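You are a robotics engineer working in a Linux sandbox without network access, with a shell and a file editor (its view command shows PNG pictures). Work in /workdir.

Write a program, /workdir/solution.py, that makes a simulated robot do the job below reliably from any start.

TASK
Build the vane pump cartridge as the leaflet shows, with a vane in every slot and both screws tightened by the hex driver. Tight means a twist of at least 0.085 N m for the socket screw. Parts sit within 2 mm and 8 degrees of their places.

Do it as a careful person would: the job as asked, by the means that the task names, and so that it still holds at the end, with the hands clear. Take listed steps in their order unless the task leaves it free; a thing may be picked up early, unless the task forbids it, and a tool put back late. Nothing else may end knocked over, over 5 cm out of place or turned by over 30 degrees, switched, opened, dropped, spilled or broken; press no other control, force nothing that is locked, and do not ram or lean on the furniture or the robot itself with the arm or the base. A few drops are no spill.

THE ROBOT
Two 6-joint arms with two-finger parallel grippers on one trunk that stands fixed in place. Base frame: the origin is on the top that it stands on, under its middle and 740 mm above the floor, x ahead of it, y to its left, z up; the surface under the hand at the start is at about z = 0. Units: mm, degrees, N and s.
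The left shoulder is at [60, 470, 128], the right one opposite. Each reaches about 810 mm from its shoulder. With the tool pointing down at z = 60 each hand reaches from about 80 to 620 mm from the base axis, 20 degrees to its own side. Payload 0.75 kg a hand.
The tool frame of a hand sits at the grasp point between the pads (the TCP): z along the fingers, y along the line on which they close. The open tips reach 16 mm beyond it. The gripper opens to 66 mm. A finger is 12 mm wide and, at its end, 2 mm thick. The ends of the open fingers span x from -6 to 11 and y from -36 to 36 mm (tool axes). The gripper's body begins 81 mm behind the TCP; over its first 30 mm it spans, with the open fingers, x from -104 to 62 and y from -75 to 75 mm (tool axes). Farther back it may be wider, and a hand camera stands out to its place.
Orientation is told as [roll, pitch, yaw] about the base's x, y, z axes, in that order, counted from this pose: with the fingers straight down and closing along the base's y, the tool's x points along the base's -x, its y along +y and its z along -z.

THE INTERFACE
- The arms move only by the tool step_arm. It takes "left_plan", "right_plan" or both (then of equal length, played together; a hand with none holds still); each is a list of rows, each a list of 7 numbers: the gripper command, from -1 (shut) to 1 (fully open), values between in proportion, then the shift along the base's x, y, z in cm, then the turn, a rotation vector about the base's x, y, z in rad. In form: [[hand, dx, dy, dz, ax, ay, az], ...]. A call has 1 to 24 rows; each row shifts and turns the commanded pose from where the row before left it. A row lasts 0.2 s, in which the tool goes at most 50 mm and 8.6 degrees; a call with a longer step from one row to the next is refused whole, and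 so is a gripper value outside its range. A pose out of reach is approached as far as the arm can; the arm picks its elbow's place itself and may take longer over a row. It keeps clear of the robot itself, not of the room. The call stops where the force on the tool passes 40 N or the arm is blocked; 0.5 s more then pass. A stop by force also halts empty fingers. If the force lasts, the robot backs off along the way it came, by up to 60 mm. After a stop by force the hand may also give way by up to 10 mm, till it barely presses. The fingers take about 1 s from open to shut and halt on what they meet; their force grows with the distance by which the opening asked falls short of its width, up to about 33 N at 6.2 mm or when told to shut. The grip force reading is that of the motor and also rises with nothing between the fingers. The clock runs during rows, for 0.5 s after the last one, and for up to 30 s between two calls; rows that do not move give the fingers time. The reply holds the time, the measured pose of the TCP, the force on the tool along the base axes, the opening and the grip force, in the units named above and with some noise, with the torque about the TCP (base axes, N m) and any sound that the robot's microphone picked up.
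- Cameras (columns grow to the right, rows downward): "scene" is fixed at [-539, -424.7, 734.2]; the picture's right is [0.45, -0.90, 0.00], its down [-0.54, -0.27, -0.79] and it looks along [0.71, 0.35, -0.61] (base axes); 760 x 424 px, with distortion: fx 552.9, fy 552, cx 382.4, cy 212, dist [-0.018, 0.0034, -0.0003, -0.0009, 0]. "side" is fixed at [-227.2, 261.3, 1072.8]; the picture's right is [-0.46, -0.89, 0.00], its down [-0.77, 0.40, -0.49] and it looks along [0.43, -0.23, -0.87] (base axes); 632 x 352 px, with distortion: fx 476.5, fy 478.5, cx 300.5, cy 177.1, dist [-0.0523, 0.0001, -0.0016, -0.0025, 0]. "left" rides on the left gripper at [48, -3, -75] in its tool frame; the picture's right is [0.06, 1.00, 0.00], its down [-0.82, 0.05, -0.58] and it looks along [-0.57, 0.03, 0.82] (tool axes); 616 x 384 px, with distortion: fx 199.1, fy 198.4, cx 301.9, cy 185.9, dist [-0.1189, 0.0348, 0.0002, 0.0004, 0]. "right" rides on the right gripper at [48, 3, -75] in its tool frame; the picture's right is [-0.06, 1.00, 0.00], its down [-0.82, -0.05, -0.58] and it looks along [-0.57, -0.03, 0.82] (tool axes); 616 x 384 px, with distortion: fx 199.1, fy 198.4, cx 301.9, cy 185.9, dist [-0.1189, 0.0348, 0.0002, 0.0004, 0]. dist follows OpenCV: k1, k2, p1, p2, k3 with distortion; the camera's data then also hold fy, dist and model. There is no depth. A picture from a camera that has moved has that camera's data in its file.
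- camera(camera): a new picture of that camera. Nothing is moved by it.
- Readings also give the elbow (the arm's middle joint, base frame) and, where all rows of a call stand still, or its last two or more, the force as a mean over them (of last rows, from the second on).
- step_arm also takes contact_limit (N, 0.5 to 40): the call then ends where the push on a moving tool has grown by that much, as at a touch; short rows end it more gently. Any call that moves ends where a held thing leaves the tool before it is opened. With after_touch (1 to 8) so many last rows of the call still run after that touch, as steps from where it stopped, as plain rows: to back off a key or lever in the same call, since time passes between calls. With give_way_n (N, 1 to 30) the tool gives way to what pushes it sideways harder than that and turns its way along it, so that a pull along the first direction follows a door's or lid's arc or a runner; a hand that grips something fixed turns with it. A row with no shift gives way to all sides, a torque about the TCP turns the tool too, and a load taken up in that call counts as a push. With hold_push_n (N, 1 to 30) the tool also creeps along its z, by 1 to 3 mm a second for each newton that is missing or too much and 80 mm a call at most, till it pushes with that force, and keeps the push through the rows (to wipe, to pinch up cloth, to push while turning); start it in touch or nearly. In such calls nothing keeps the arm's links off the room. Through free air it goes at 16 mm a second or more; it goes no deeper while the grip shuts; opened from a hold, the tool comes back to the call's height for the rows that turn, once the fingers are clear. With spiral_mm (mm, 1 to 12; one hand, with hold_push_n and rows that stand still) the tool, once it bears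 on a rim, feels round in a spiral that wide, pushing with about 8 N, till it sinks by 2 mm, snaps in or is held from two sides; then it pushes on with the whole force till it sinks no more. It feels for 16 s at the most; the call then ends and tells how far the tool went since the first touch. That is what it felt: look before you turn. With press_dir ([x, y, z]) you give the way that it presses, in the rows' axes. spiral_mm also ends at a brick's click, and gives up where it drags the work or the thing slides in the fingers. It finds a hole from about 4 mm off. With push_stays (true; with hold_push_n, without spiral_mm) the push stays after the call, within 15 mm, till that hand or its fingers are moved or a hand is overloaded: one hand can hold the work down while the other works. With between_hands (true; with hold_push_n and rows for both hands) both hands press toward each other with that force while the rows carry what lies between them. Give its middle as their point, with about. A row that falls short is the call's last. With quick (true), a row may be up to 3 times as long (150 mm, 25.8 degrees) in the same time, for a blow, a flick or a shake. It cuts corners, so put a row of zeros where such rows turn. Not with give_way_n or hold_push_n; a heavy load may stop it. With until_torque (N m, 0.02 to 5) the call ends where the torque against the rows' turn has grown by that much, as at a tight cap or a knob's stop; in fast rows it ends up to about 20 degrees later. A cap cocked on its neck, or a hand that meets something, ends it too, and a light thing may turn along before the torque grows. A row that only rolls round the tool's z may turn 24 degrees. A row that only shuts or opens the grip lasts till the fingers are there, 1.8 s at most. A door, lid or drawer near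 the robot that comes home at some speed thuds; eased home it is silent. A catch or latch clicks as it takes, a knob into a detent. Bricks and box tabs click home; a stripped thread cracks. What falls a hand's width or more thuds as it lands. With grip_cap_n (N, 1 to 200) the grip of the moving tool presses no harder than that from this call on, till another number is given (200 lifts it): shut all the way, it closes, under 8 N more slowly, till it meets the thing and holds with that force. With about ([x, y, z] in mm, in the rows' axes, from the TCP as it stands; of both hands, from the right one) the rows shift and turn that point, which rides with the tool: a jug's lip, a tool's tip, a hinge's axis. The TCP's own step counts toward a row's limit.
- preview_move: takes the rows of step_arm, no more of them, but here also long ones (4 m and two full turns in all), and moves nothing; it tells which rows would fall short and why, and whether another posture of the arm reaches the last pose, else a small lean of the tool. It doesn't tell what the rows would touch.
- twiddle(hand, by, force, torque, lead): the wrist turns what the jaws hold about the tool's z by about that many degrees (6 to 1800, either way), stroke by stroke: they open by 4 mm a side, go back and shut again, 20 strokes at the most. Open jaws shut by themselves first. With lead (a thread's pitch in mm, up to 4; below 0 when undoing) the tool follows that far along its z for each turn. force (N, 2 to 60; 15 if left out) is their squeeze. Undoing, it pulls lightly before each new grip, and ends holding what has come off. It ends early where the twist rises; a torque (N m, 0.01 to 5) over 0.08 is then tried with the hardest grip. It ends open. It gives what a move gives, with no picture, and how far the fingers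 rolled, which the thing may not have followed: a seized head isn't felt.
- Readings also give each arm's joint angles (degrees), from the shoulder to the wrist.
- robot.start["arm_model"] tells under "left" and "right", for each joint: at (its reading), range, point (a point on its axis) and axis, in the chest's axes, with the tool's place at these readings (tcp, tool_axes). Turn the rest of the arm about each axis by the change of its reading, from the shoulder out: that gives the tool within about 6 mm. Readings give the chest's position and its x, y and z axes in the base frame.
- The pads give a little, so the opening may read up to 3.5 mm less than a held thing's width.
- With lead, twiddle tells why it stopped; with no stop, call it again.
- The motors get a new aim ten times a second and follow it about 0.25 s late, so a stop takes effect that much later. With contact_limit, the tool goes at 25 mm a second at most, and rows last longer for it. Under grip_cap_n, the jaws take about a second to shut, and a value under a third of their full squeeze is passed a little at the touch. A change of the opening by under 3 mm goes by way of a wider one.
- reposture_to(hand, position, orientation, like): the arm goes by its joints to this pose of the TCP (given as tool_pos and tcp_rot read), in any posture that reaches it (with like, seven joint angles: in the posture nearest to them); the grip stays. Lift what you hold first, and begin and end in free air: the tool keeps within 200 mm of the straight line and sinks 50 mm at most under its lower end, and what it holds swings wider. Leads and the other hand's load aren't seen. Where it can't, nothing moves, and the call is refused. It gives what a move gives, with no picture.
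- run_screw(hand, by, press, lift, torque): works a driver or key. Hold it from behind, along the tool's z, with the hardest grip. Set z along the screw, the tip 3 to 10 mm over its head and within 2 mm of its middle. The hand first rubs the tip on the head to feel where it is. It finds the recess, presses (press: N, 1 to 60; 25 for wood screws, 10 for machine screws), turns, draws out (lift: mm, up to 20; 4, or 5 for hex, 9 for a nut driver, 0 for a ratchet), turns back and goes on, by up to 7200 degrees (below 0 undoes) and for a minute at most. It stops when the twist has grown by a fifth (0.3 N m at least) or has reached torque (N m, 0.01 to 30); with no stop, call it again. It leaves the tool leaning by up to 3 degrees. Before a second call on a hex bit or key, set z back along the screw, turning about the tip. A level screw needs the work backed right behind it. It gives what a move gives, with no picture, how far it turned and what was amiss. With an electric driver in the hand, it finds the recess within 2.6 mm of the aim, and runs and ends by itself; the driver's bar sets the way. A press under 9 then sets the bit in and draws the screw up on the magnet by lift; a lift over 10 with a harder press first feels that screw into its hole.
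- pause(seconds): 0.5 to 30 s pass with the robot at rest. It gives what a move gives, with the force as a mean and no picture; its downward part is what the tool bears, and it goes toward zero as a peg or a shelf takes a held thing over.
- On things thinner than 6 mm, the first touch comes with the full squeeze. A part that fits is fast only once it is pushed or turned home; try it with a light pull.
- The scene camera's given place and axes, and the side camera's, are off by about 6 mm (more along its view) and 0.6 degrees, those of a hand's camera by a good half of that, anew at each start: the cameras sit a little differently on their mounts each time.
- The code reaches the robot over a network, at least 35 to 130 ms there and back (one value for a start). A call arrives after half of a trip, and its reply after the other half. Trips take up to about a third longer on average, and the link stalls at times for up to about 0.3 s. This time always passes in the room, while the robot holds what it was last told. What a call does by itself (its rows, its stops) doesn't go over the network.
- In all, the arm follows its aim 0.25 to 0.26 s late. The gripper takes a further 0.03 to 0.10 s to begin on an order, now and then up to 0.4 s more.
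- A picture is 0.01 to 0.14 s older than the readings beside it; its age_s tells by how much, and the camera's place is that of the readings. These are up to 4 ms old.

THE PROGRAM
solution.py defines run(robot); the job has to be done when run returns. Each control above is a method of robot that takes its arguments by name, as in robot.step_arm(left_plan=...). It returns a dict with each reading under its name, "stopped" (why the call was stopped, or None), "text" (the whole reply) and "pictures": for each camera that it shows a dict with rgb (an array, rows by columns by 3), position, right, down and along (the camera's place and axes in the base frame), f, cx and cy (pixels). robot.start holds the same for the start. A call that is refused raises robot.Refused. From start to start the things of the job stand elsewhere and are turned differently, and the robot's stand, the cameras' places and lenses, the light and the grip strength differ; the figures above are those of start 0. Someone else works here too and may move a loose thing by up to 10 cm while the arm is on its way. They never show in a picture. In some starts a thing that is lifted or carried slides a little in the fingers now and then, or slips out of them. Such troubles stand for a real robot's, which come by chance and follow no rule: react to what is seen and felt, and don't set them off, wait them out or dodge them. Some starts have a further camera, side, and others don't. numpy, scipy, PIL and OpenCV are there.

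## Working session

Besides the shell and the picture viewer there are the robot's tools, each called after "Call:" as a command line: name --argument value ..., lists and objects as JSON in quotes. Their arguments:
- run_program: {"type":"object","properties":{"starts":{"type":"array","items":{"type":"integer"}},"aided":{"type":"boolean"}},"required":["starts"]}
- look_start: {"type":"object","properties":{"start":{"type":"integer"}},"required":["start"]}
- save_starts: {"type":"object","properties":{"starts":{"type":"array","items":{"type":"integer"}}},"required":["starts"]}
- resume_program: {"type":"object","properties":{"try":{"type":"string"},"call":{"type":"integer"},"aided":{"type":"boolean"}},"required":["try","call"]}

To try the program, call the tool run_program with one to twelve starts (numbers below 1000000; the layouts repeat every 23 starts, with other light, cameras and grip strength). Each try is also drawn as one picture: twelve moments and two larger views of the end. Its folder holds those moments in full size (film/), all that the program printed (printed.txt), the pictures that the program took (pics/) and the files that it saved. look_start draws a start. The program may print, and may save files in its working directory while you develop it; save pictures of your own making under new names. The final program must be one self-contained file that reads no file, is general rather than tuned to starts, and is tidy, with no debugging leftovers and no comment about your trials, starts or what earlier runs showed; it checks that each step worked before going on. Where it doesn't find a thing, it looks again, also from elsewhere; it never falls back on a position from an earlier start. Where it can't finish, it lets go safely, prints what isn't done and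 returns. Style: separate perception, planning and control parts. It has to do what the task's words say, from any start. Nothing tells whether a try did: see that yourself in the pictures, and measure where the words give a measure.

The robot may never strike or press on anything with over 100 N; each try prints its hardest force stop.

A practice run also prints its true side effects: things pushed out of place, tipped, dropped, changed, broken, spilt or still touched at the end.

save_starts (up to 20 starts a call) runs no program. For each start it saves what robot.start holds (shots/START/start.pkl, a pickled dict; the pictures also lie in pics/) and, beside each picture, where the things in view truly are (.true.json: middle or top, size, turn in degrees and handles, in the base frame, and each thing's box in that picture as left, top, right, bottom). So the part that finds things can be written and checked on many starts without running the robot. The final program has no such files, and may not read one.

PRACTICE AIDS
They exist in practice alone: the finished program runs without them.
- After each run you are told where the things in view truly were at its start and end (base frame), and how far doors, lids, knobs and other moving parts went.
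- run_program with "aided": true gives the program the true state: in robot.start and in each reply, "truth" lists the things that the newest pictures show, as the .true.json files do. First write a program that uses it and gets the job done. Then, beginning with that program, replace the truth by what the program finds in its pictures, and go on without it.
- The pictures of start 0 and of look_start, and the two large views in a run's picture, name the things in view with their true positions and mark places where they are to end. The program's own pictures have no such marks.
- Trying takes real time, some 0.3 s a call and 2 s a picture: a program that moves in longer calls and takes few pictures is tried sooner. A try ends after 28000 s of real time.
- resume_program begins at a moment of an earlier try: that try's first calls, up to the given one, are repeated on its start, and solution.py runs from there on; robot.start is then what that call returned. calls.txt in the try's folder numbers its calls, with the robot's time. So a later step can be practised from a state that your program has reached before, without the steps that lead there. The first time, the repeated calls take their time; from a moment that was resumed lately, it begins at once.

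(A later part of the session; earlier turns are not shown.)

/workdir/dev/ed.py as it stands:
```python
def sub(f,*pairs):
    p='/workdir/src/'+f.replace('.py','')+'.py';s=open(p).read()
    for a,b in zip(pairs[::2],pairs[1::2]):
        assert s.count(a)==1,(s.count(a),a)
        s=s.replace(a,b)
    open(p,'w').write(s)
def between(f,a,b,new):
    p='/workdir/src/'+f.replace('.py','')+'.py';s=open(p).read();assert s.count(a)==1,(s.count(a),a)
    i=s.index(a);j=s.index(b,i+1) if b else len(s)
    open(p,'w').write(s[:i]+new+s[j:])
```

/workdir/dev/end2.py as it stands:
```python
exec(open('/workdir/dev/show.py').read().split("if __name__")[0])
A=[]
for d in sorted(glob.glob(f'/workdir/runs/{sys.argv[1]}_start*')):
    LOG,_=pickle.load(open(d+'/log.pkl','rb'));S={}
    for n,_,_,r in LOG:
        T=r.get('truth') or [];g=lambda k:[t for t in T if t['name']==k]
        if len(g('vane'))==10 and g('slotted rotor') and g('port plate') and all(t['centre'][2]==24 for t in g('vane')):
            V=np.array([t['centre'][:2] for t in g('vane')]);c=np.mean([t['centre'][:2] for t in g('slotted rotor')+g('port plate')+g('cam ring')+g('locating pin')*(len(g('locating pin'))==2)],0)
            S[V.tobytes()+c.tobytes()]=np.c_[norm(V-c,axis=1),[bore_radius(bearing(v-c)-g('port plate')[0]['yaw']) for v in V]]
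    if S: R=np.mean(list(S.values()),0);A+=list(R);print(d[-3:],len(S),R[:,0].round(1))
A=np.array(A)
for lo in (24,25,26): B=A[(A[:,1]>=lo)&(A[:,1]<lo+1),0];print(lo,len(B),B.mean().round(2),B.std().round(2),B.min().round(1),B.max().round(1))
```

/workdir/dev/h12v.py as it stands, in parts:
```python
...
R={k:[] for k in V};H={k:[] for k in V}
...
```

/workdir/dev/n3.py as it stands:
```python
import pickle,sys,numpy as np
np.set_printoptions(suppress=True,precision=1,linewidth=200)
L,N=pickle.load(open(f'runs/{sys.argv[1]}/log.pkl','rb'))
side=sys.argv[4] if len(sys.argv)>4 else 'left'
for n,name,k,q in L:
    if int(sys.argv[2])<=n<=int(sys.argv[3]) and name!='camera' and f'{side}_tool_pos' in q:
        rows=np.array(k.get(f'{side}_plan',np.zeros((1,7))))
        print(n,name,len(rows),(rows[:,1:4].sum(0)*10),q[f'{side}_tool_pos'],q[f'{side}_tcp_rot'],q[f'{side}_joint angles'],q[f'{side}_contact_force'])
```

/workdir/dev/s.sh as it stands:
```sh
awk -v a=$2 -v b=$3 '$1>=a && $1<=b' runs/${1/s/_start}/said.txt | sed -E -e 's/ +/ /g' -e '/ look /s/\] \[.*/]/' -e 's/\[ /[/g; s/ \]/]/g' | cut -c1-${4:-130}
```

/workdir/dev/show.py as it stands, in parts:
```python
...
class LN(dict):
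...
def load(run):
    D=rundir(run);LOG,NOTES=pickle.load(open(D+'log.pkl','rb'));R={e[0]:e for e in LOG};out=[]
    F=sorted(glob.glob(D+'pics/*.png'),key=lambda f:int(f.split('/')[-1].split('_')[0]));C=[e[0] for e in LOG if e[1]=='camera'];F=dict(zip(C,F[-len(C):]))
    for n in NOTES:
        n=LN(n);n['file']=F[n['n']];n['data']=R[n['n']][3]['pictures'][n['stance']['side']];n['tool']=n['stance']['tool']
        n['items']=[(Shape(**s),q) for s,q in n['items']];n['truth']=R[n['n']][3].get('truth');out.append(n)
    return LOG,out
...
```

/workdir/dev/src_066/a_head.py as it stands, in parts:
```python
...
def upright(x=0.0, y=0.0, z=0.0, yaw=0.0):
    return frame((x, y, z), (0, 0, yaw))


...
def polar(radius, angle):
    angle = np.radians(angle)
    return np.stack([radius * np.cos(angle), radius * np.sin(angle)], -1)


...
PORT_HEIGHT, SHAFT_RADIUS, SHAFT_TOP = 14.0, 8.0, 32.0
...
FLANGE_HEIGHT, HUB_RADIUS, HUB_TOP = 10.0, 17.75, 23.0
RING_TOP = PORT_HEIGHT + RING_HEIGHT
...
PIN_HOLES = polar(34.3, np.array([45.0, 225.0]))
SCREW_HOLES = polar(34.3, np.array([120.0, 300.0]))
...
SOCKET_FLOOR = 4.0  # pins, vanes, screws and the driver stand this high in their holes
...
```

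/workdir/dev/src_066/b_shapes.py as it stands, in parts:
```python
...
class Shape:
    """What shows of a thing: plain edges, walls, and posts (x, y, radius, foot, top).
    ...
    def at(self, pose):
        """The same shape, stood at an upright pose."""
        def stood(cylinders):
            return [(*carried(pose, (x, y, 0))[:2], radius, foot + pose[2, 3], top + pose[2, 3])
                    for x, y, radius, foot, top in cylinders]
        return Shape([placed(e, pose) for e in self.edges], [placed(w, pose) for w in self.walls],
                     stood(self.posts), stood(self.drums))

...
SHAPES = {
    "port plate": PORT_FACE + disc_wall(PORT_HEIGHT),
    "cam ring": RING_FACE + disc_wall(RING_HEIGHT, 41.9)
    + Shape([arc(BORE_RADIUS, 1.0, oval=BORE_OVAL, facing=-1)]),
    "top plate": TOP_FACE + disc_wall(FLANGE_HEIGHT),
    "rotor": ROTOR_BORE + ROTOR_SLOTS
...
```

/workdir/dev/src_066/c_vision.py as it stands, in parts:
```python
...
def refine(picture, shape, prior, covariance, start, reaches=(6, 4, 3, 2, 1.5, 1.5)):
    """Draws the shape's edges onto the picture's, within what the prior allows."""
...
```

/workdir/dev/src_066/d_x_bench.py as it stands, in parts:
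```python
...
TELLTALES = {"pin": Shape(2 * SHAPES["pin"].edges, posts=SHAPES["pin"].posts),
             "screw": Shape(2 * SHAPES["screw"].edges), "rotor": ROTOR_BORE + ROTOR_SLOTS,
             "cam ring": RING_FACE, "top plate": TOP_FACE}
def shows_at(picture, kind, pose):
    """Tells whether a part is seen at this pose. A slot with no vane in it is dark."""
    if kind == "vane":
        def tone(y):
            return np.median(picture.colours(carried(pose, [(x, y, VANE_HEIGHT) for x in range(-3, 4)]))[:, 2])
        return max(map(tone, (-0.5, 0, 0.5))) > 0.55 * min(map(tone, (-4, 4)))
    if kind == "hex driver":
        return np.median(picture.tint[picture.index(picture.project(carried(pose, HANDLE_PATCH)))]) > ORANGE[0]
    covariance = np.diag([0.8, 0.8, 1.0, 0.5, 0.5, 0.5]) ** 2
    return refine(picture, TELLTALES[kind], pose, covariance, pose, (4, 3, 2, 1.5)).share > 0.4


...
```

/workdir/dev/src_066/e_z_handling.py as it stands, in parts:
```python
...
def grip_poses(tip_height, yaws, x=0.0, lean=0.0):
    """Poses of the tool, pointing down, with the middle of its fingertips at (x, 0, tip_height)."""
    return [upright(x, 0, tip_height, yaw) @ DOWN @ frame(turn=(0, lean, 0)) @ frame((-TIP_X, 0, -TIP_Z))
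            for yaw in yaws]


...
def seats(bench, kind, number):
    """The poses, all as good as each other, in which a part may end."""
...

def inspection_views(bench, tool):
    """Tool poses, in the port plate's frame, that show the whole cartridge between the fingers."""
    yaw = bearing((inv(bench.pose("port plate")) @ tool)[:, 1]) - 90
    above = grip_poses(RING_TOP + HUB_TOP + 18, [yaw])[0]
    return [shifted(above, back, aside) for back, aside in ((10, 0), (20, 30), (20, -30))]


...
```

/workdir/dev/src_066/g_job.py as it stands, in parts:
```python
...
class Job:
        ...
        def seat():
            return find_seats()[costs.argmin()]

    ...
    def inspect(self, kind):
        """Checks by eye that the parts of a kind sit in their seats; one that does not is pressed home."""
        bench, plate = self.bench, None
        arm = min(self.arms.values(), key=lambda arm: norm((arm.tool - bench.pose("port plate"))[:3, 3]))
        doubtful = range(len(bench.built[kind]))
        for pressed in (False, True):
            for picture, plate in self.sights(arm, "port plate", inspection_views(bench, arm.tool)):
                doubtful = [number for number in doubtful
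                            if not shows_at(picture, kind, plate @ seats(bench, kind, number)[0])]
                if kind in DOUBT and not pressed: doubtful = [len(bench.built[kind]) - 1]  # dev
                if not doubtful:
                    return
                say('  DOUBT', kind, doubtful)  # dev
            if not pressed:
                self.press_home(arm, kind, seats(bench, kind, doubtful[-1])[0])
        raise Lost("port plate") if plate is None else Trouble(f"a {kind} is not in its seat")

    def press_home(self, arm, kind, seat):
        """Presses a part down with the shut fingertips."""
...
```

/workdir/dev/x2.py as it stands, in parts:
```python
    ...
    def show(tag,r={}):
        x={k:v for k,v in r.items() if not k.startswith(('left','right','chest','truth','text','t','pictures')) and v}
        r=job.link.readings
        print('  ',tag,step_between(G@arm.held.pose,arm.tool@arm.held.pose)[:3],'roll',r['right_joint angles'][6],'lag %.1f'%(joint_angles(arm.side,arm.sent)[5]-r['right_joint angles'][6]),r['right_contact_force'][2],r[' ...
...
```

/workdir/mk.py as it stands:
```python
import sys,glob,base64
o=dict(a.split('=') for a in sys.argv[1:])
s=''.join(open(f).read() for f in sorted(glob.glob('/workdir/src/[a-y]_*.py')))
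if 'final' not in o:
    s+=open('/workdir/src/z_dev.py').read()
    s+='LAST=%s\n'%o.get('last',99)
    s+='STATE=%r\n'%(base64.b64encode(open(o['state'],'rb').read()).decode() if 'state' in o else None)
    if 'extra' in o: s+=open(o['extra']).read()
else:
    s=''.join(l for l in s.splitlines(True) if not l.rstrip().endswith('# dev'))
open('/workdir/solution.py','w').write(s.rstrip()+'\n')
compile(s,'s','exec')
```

```bash
cd /workdir && cat > /tmp/e.py <<'E'
exec(open('dev/ed.py').read())
sub('d_x_bench','''"screw": Shape(2 * SHAPES["screw"].edges), "rotor"''','''"screw": Shape(2 * SHAPES["screw"].edges).at(upright(z=-1)), "rotor"''',
'''    return refine(picture, TELLTALES[kind], pose, covariance, pose, (4, 3, 2, 1.5)).share > 0.4
''','''    starts = [pose] + [upright(*polar(0.9, angle)) @ pose for angle in range(0, 360, 60)]
    return any(refine(picture, TELLTALES[kind], start, covariance, start, (3, 2, 1.5)).share > 0.42 for start in starts)
''')
sub('e_z_handling','''def inspection_views(bench, tool):
    """Tool poses, in the port plate's frame, that show the whole cartridge between the fingers."""''',
'''def inspection_views(bench, tool, middle):
    """Tool poses, in the port plate's frame, that show the cartridge with this point between the fingers."""''',
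'above = grip_poses(RING_TOP + HUB_TOP + 18, [yaw])[0]','above = upright(*middle) @ grip_poses(RING_TOP + HUB_TOP + 18, [yaw])[0]')
sub('g_job','''        doubtful = range(len(bench.built[kind]))
''','''        doubtful, seat = range(len(bench.built[kind])), np.eye(4)
''','inspection_views(bench, arm.tool)','inspection_views(bench, arm.tool, seat[:2, 3])',
'''                self.press_home(arm, kind, seats(bench, kind, doubtful[-1])[0])
''','''                seat = seats(bench, kind, doubtful[-1])[0]
                self.press_home(arm, kind, seat)
''')
E
python3 /tmp/e.py; cat > dev/h13.py <<'E'
exec(open('/workdir/dev/show.py').read().split("if __name__")[0])
O=pickle.load(open('dev/insp.pkl','rb'));R={}
for o in O:
    p=LN(o['n'])['pic']
    def f(key,kind,pose): R.setdefault(key,[]).append((bool(shows_at(p,kind,o['plate']@pose)),o['run'][:3]+'s'+o['run'][9:],o['n']['n']))
    if o['kind']=='pin':
        for k in (0,1): f(('pin',k<o['cnt'] and o['run']!='042_start85'),'pin',upright(*PIN_HOLES[k],SOCKET_FLOOR))
    if o['step']>=17:
        for k in (0,1): f(('screw',k<o['step']-17),'screw',upright(*SCREW_HOLES[k],PORT_HEIGHT))
    if o['kind']=='cam ring': f(('ring',True),'cam ring',upright(z=PORT_HEIGHT));f(('ring 6 high',False),'cam ring',upright(z=PORT_HEIGHT-6))
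    if o['kind']=='top plate': f(('top',True),'top plate',upright(z=RING_TOP));f(('top 6 high',False),'top plate',upright(z=RING_TOP-6))
for k,v in R.items():
    w=[x[1:] for x in v if x[0]!=k[1]];print(k,len(v),'wrong',len(w),w[:5] if k[1] else '')
print([x for x in R['pin',False] if x[1]=='042s85'][::2])
E
python3 dev/h13.py; python3 dev/lint.py
```

```text
('pin', True) 213 wrong 0 []
('pin', False) 83 wrong 62 
('ring', True) 97 wrong 0 []
('ring 6 high', False) 97 wrong 97 
('screw', False) 247 wrong 17 
('top', True) 88 wrong 0 []
('top 6 high', False) 88 wrong 82 
('screw', True) 239 wrong 0 []
[(False, '042s85', 81), (False, '042s85', 83), (False, '042s85', 85), (False, '042s85', 98), (False, '042s85', 100), (False, '042s85', 102)]
unused globals []
2297 lines
```

```bash
cd /workdir && python3 dev/end2.py 066 | cut -c1-150; for s in 131 134 135 139; do echo "# $s"; grep -E "held driver|STROKE|SETBACK|reached|TIGHTEN" runs/066_start$s/said.txt | grep -B4 -A3 SETBACK | sed -E 's/ +/ /g; s/\[\(.*//' | cut -c1-120; done; bash dev/s.sh 066s106 428 442 140
```

```text
106 2 [18.3 18.6 17.9 17.6 19.  18.4 18.9 20.3 18.6 18.6]
124 7 [18.5 18.3 19.  18.8 18.4 18.2 17.9 18.6 18.4 18.4]
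125 30 [18.1 19.9 19.7 18.3 18.7 17.7 18.5 18.8 19.4 19.1]
131 30 [18.2 18.3 18.4 18.5 19.  18.7 17.9 19.2 18.4 18. ]
133 28 [18.4 18.7 18.5 18.4 20.3 18.4 18.1 18.2 18.1 18.8]
134 4 [18.7 19.1 19.2 18.5 18.6 19.7 18.1 18.1 18.6 18. ]
135 22 [18.  18.3 18.1 18.2 18.4 18.6 18.6 18.7 18.7 18.9]
136 1 [19.1 18.1 18.4 18.  18.4 18.4 18.4 18.4 18.4 18.9]
137 24 [18.1 18.4 18.2 18.1 18.6 18.3 18.3 18.  18.7 18.6]
138 26 [18.3 18.8 17.9 17.9 18.8 19.  18.3 18.2 20.2 17.9]
139 26 [18.1 18.6 19.3 18.4 17.9 19.  19.9 19.3 19.5 18.7]
140 17 [18.  18.3 18.6 18.9 18.4 18.9 19.6 20.3 18.3 19.1]
24 48 18.45 0.35 17.7 19.2
25 32 18.63 0.67 17.6 20.3
26 40 18.74 0.59 18.0 20.3
# 131
 872 held driver [ 0.25 -0.01 88.29] [ 0.35 -0.09 88.29] 77
 883 STROKE 495.0 [ 0.2 -0. 88.3] dz [ 0. -0.3 -0.7] lag [[0.0, 0.33, 0.13, 0.03], [0.0, 0.03, 0.0, 0.01]] 
 884 reached 54.6 [1.34 1.07] misses 0 floor 53.7
 889 held driver [-2.4 -2.25 87.16] [-2.12 -2.01 87.16] 104
 889 SETBACK regrip
 892 held driver [-2.42 -2.17 87.3 ] [-1.83 -1.93 87.3 ] 101
 925 TIGHTEN 1 30 165 free 0.30
 927 held driver [-3.29 0.07 96.02] [-2.48 -0.01 96.02] 93
# 134
 706 held driver [-3.12 -1.07 87.91] [-1.93 -0.91 87.91] 95
 714 STROKE 330.0 [-3.1 -1.1 87.9] dz [ 0. -2.5 -2.9] lag [[0.0, 0.04, 0.14, 0.04], [0.0, 0.02, 0.08, 0.03]] 
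 715 reached 53.7 [0.51 0.18] misses 1 floor 54.5
 721 held driver [ 1.69 0.66 87.93] [ 2.5 0.5 87.93] 92
 721 SETBACK regrip
 724 held driver [ 1.67 0.68 87.66] [ 2.39 0.44 87.66] 99
 755 TIGHTEN 1 30 165 free 0.25
 757 held driver [-2.25 0.48 97.62] [-1.44 0.31 97.62] 92
# 135
 718 STROKE 1972.0 [-4.4 0.1 94.7] dz [ 0. 0. -1.1] lag [[0.0, 0.12, -0.18, 1.42], [0.0, 0.0, -0.01, 0.22]] 
 719 reached 50.0 [ 3.27 -0.65] misses 0 floor 49.8
 730 TIGHTEN 1 30 165 free 0.47
 732 held driver [-7.02 0.69 94.87] [-5.5 0.34 94.87] 124
 732 SETBACK regrip
 736 held driver [-6.28 0.58 94.63] [-5.06 0.23 94.63] 75
 738 held driver [-6.31 0.67 94.62] [-5.08 0.24 94.62] 82
 768 TIGHTEN 1 30 165 free 0.35
# 139
 788 held driver [-2.51 -2.04 88.11] [-1.99 -1.72 88.11] 104
 796 STROKE 1260.0 [-2.5 -2. 88.1] dz [ 0. -3.1 -4. ] lag [[-0.35, 0.05, -0.25, -0.05], [0.04, 0.02, 0.03, 0.01]] 
 797 reached 49.3 [ 1.12 -0.37] misses 0 floor 50.1
 803 held driver [-2.08 -2.27 86.86] [-1.26 -1.88 86.86] 101
 803 SETBACK regrip
 807 held driver [-2.05 -2.33 86.72] [-1.43 -1.85 86.72] 98
 809 held driver [-2.12 -2.24 86.81] [-1.9 -1.84 86.81] 90
 841 TIGHTEN 1 240 315 free 0.06
 428 settled 1 [0.01 0.32 0.32 0.02 0.06 0.05]
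 429 settled 1 [0.01 0.31 -0.62 -0.01 -0.19 0.24]
 430 gripped 35.9 24.0 [-0.57 0.08 -0.28 -0.09 0.08 -0.43]
 431 INSERT top plate 8
 433 settled 1 [0.26 2.44 0.8 -0.16 -0.1 0.05]
 434 held top plate 150 209 [0.03 0.26 -0.32 0.4 0.13 -0.24]
 434 look port plate 142 175 [2.1 1.09 0.45 0.04 -0.12 0.03]
 434 spin -2.0 98 112 [-0.39 0.29]
 435 !! {'stopped': 'stopped in row 2 (left hand): the force on the tool passed its limit at 40 N (the readings are from after the stop); th
 436 UNSETTLED 0 [1.96 3.39 1.46 -0.09 -0.29 0.09]
 437 held top plate 164 209 [-0.12 -0.03 0.17 -0.44 -0.14 -0.46]
 437 look port plate 98 118 [-0.22 0.25 0.16 0. 0.02 0.08]
 437 spin -2.5 19 22 [-0.4 0.12]
 438 settled 1 [1.84 0.57 0.4 0.28 -0. -0.16]
 439 held top plate 153 209 [0.19 0.05 -0.22 0.19 0.16 0.39]
 439 look port plate 136 169 [0.07 -0.29 0.12 -0.05 0.05 0.06]
 439 spin -1.9 82 101 [-0.35 0.06]
 441 settled 2 [-2.42 -0.55 -2.19 0.37 0.21 -0.18]
 442 settled 1 [-0.09 -0.04 0.1 -0.16 0.09 0.09]
```

```bash
cd /workdir && cat > /tmp/e.py <<'E'
exec(open('dev/ed.py').read())
sub('d_x_bench','''    starts = [pose] + [upright(*polar(0.9, angle)) @ pose for angle in range(0, 360, 60)]
    return any(refine(picture, TELLTALES[kind], start, covariance, start, (3, 2, 1.5)).share > 0.42 for start in starts)
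''','''    fits = [refine(picture, TELLTALES[kind], pose, covariance, pose, (4, 3, 2, 1.5))]
    if kind == "screw":  # its head has play
        starts = [upright(*polar(0.9, angle)) @ pose for angle in range(0, 360, 60)]
        fits += [refine(picture, TELLTALES[kind], start, covariance, start, (2, 1.5, 1.5)) for start in starts]
    return max(fit.share for fit in fits) > 0.41
''')
E
python3 /tmp/e.py; python3 dev/h13.py; python3 dev/n3.py 066_start106 433 437 left | cut -c1-200; grep -n "UNSEATED" src/*.py | cut -c1-170
```

```text
('pin', True) 213 wrong 1 [('045s119', 140)]
('pin', False) 83 wrong 34 
('ring', True) 97 wrong 2 [('042s92', 179), ('064s107', 208)]
('ring 6 high', False) 97 wrong 90 
('screw', False) 247 wrong 14 
('top', True) 88 wrong 0 []
('top 6 high', False) 88 wrong 82 
('screw', True) 239 wrong 0 []
[(False, '042s85', 81), (False, '042s85', 83), (False, '042s85', 85), (False, '042s85', 98), (False, '042s85', 100), (False, '042s85', 102)]
433 step_arm 10 [ 56.2 -24.9  28. ] [191.3, -78.4, 108.2] [-2.6, 0.8, -100.1] [75.8, 52.0, 0.0, 30.0, 2.0, 99.8, -24.0] [8.0, -29.7, -0.8]
435 step_arm 5 [1.8 3.5 1.2] [189.7, -72.4, 102.3] [-3.3, 2.4, -100.3] [75.8, 51.6, 0.0, 31.9, 2.1, 100.0, -24.1] [-6.9, 25.7, -9.7]
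436 step_arm 3 [-2.2  9.5 49.7] [188.1, -64.7, 130.3] [-3.5, 2.8, -100.4] [75.8, 50.3, 0.0, 29.0, 2.0, 104.7, -24.1] [6.4, -23.3, -3.9]
src/d_x_bench.py:9:UNSEATED = (2.5, 0.8, 0.8)  # a thing that is this much higher or more tilted than it can be does not lie flat
src/d_x_bench.py:114:        if fit.share < FAIR_SHARE or fit.hits < 30 or ((excess[2:5] > UNSEATED).any() and not excused):
```

```bash
cd /workdir && echo "def BEFORE(job): DOUBT.append('pin')" > dev/x71.py && python3 dev/lint.py && python3 mk.py last=5 extra=dev/x71.py && python3 -c "import ast;ast.parse(open('solution.py').read())" && tail -3 solution.py
```

```text
unused globals []
2300 lines
LAST=5
STATE=None
def BEFORE(job): DOUBT.append('pin')
```

Call:
run_program --starts '[124,137]' --aided true

```text
start 124: the program ran to its end; ended at 233 s after 142 calls; force stops 0; side effects: none; picture: runs/067_start124/film.png
truly, at the start (base frame, mm): port plate middle [188.0, 38.0, 16.0], turned -110.0 degrees; cam ring middle [67.0, 154.0, 10.0], turned 100.0 degrees; slotted rotor middle [53.0, 299.0, 10.0], turned 133.0 degrees; top plate middle [251.0, 213.0, 12.0], turned -175.0 degrees; vane middle [64.0, -78.0, 14.0], turned 3.0 degrees; vane middle [66.0, -112.0, 14.0], turned 3.0 degrees; vane middle [67.0, -146.0, 14.0], turned 3.0 degrees; vane middle [69.0, -180.0, 14.0], turned 3.0 degrees; vane middle [71.0, -214.0, 14.0], turned 3.0 degrees; vane middle [106.0, -76.0, 14.0], turned 3.0 degrees; vane middle [108.0, -110.0, 14.0], turned 3.0 degrees; vane middle [109.0, -144.0, 14.0], turned 3.0 degrees; vane middle [111.0, -178.0, 14.0], turned 3.0 degrees; vane middle [113.0, -212.0, 14.0], turned 3.0 degrees; locating pin middle [229.0, -73.0, 24.0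], turned -79.0 degrees; locating pin middle [237.0, -111.0, 24.0], turned -79.0 degrees
truly, at the end (base frame, mm): port plate middle [185.0, 14.0, 16.0], turned -134.0 degrees; cam ring middle [67.0, 154.0, 10.0], turned 100.0 degrees; slotted rotor middle [53.0, 299.0, 10.0], turned 133.0 degrees; top plate middle [251.0, 213.0, 12.0], turned -175.0 degrees; vane middle [64.0, -78.0, 14.0], turned 3.0 degrees; vane middle [66.0, -112.0, 14.0], turned 3.0 degrees; vane middle [67.0, -146.0, 14.0], turned 3.0 degrees; vane middle [69.0, -180.0, 14.0], turned 3.0 degrees; vane middle [71.0, -214.0, 14.0], turned 3.0 degrees; vane middle [106.0, -76.0, 14.0], turned 3.0 degrees; vane middle [108.0, -110.0, 14.0], turned 3.0 degrees; vane middle [109.0, -144.0, 14.0], turned 3.0 degrees; vane middle [111.0, -178.0, 14.0], turned 3.0 degrees; vane middle [113.0, -212.0, 14.0], turned 3.0 degrees; locating pin middle [185.0, 48.0, 24.0], turned -54.0 degrees; locating pin middle [186.0, -20.0, 24.0], turned 106.0 degrees
done 142 232.6
real 275 cpu 39

start 137: the program ran to its end; ended at 257 s after 157 calls; force stops 0; side effects: none; picture: runs/067_start137/film.png
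truly, at the start (base frame, mm): port plate middle [147.0, -79.0, 16.0], turned -6.0 degrees; cam ring middle [215.0, -390.0, 10.0], turned -68.0 degrees; slotted rotor middle [-33.0, -112.0, 10.0], turned 91.0 degrees; top plate middle [176.0, -210.0, 12.0], turned -100.0 degrees; vane middle [219.0, 87.0, 14.0], turned 147.0 degrees; vane middle [237.0, 115.0, 14.0], turned 147.0 degrees; vane middle [256.0, 143.0, 14.0], turned 147.0 degrees; vane middle [275.0, 172.0, 14.0], turned 147.0 degrees; vane middle [293.0, 200.0, 14.0], turned 147.0 degrees; vane middle [184.0, 110.0, 14.0], turned 147.0 degrees; vane middle [202.0, 138.0, 14.0], turned 147.0 degrees; vane middle [221.0, 166.0, 14.0], turned 147.0 degrees; vane middle [240.0, 195.0, 14.0], turned 147.0 degrees; vane middle [258.0, 223.0, 14.0], turned 147.0 degrees; locating pin middle [12.0, 113.0, 24.0], turned 68.0 degrees; locating pin middle [27.0, 148.0, 24.0], turned 68.0 degrees
truly, at the end (base frame, mm): port plate middle [154.0, -15.0, 16.0], turned 71.0 degrees; cam ring middle [215.0, -390.0, 10.0], turned -68.0 degrees; slotted rotor middle [-33.0, -112.0, 10.0], turned 91.0 degrees; top plate middle [176.0, -210.0, 12.0], turned -100.0 degrees; vane middle [219.0, 87.0, 14.0], turned 147.0 degrees; vane middle [237.0, 115.0, 14.0], turned 147.0 degrees; vane middle [256.0, 143.0, 14.0], turned 147.0 degrees; vane middle [275.0, 172.0, 14.0], turned 147.0 degrees; vane middle [293.0, 200.0, 14.0], turned 147.0 degrees; vane middle [184.0, 110.0, 14.0], turned 147.0 degrees; vane middle [202.0, 138.0, 14.0], turned 147.0 degrees; vane middle [221.0, 166.0, 14.0], turned 147.0 degrees; vane middle [240.0, 195.0, 14.0], turned 147.0 degrees; vane middle [258.0, 223.0, 14.0], turned 147.0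 degrees; locating pin middle [139.0, 15.0, 24.0], turned 110.0 degrees; locating pin middle [169.0, -46.0, 24.0], turned 70.0 degrees
done 157 256.4
real 305 cpu 46
```

```bash
cd /workdir && grep -c DOUBT runs/067_start*/said.txt; cp -r src dev/src_068 && python3 mk.py final=1 && cp solution.py dev/final_068.py && wc solution.py && grep -n -i -E "\bsay\b|\bnote\b|sabotage|BIAS|DOUBT\b|screws\(|\.contrast|# dev|truth|pickle|open\(|start [0-9]|trial|earlier|print\(|imwrite|TODO" solution.py | cut -c1-170; awk 'length>120{print FILENAME": "FNR": "length}' solution.py; python3 -m pyflakes solution.py 2>&1 | head; python3 - <<'E'
import re
s=open('/workdir/solution.py').read()
print('triple blank',len(re.findall(r'\n\n\n\n',s)),'trailing ws',len(re.findall(r' +\n',s)),repr(s[-60:]))
import tokenize,io
for t in tokenize.generate_tokens(io.StringIO(s).readline):
    if t.type==tokenize.COMMENT and not t.string.startswith(('# ====','# ----')): print(t.start[0],t.string[2:95],end=' | ')
E
```

```text
runs/067_start124/said.txt:6
runs/067_start137/said.txt:6
  2298  13459 112732 solution.py
643:    """A thing's rough pose; doubt is the variance of its position and of its turn so far.
648:    doubt: np.ndarray = field(default_factory=lambda: np.square([15.0, 6.0]))
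652:        self.doubt = self.doubt + np.square([shift, turn])
668:        self.stance, self.place, self.doubt = stance, place, place.doubt
685:            variance = np.repeat(np.minimum(self.doubt, other.doubt), 3)
2295:            print(f"Stopped: {trouble}. Not done: {'; '.join(words for words, _ in steps[number:])}.")
2298:    print("The cartridge is built, both screws are tight and the driver is back in its holder.")
python3.13: No module named pyflakes
triple blank 0 trailing ws 0 'th screws are tight and the driver is back in its holder.")\n'
44 GEOMETRY | 48 the tool's axes with the fingers straight down | 143 THE PARTS (each in its own frame: origin under its middle, z up) | 162 pins, vanes, screws and the driver stand this high in their holes | 170 convex pieces that hold each thing | 188 THE ARMS' KINEMATICS | 195 the middle of the fingertips in the tool frame | 196 one finger gives more than the other | 234 PERCEPTION: EDGE MODELS | 235 An edge is an array of samples [point, tangent, facing]. A sample shows only | 236 from the side that it faces; one with no facing shows from everywhere. | 386 PERCEPTION: PICTURES AND FITS | 396 edges are sorted into this many directions | 397 px | 398 of a fitted shape's samples that lie on edges | 629 PERCEPTION: WHERE THINGS LIE BY AN ARM'S READINGS | 632 lasting offsets of the joints' readings | 633 offsets that change with the posture | 636 offsets that change with each long move | 637 further offsets under a heavy part | 697 Cholesky factor of the sightings' covariance | 722 PERCEPTION: FINDING THINGS ANYWHERE ON THE BENCH | 726 ranges of tint | 836 PERCEPTION: THE THING IN THE HAND | 837 Its pose is given in the tool frame, together with whether all of it could be measured. | 841 a rod's end shows plainly if its colour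 differs by this much from what lies behind it | 950 the handle's rounded end hides a part of the lean | 977 PERCEPTION: THE STATE OF THE BENCH | 983 the covariance of a thing that has had a push | 984 a thing that is this much higher or more tilted than it can be does not lie flat | 1001 its head has play | 1013 where each thing was last found by a search | 1017 its pose on the port plate | 1130 PLANNING: REACH AND ROOM | 1131 Obstacles are upright cylinders (x, y, radius, foot, top). | 1142 the cost of a pose that is out of reach | 1283 PLANNING: GRIPS, SEATS AND THE PLACE OF WORK | 1287 a leaning hand reaches things that stand close to its shoulder | 1310 poses of the tool in the part's frame | 1312 the range in which the opening reads with the part in the fingers | 1313 of the fingers as they come down round the part and as they let go | 1315 how deep it stands in its block | 1316 how high above its seat it first meets the cartridge | 1317 how far it is led on from there | 1318 how much of that way shows that it has gone in | 1319 how far the command may run ahead of the tool on that way | 1340 these lean too far for lifting a disc, but serve to slide it out of a tight place | 1346 from a shoulder, along the bench | 1347 a held rod shows against the bare bench this far out from a screw's hole | 1501 CONTROL | 1506 how far a hand goes on after it has lost its load | 1507 the left arm's joints read as in a mirror | 1540 whether the last try to see its pose worked | 1559 which way each joint last went | 1706 THE JOB | 1710 these hide the cartridge from the hand that fits them | 1713 shifts for one try after another | 1714 for a screw, for a grip, and in a row | 1715 N | 1716 the height of the bit's tip, pressed into a loose screw | 1718 the thread's pitch is 1 mm | 1719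 the wrist trails by this much more than in free air under about 0.18 N m | 1728 things to look for before going on | 1729 failed tries at the step in hand, by grip | 1730 how far the driver has turned on each screw | 1731 how low the bit last sat in each screw | 1732 by how much the driver's wrist trails in free air | 1966 clear of the pins and the hub | 1993 a ring that has jammed can draw a pin out | 
```

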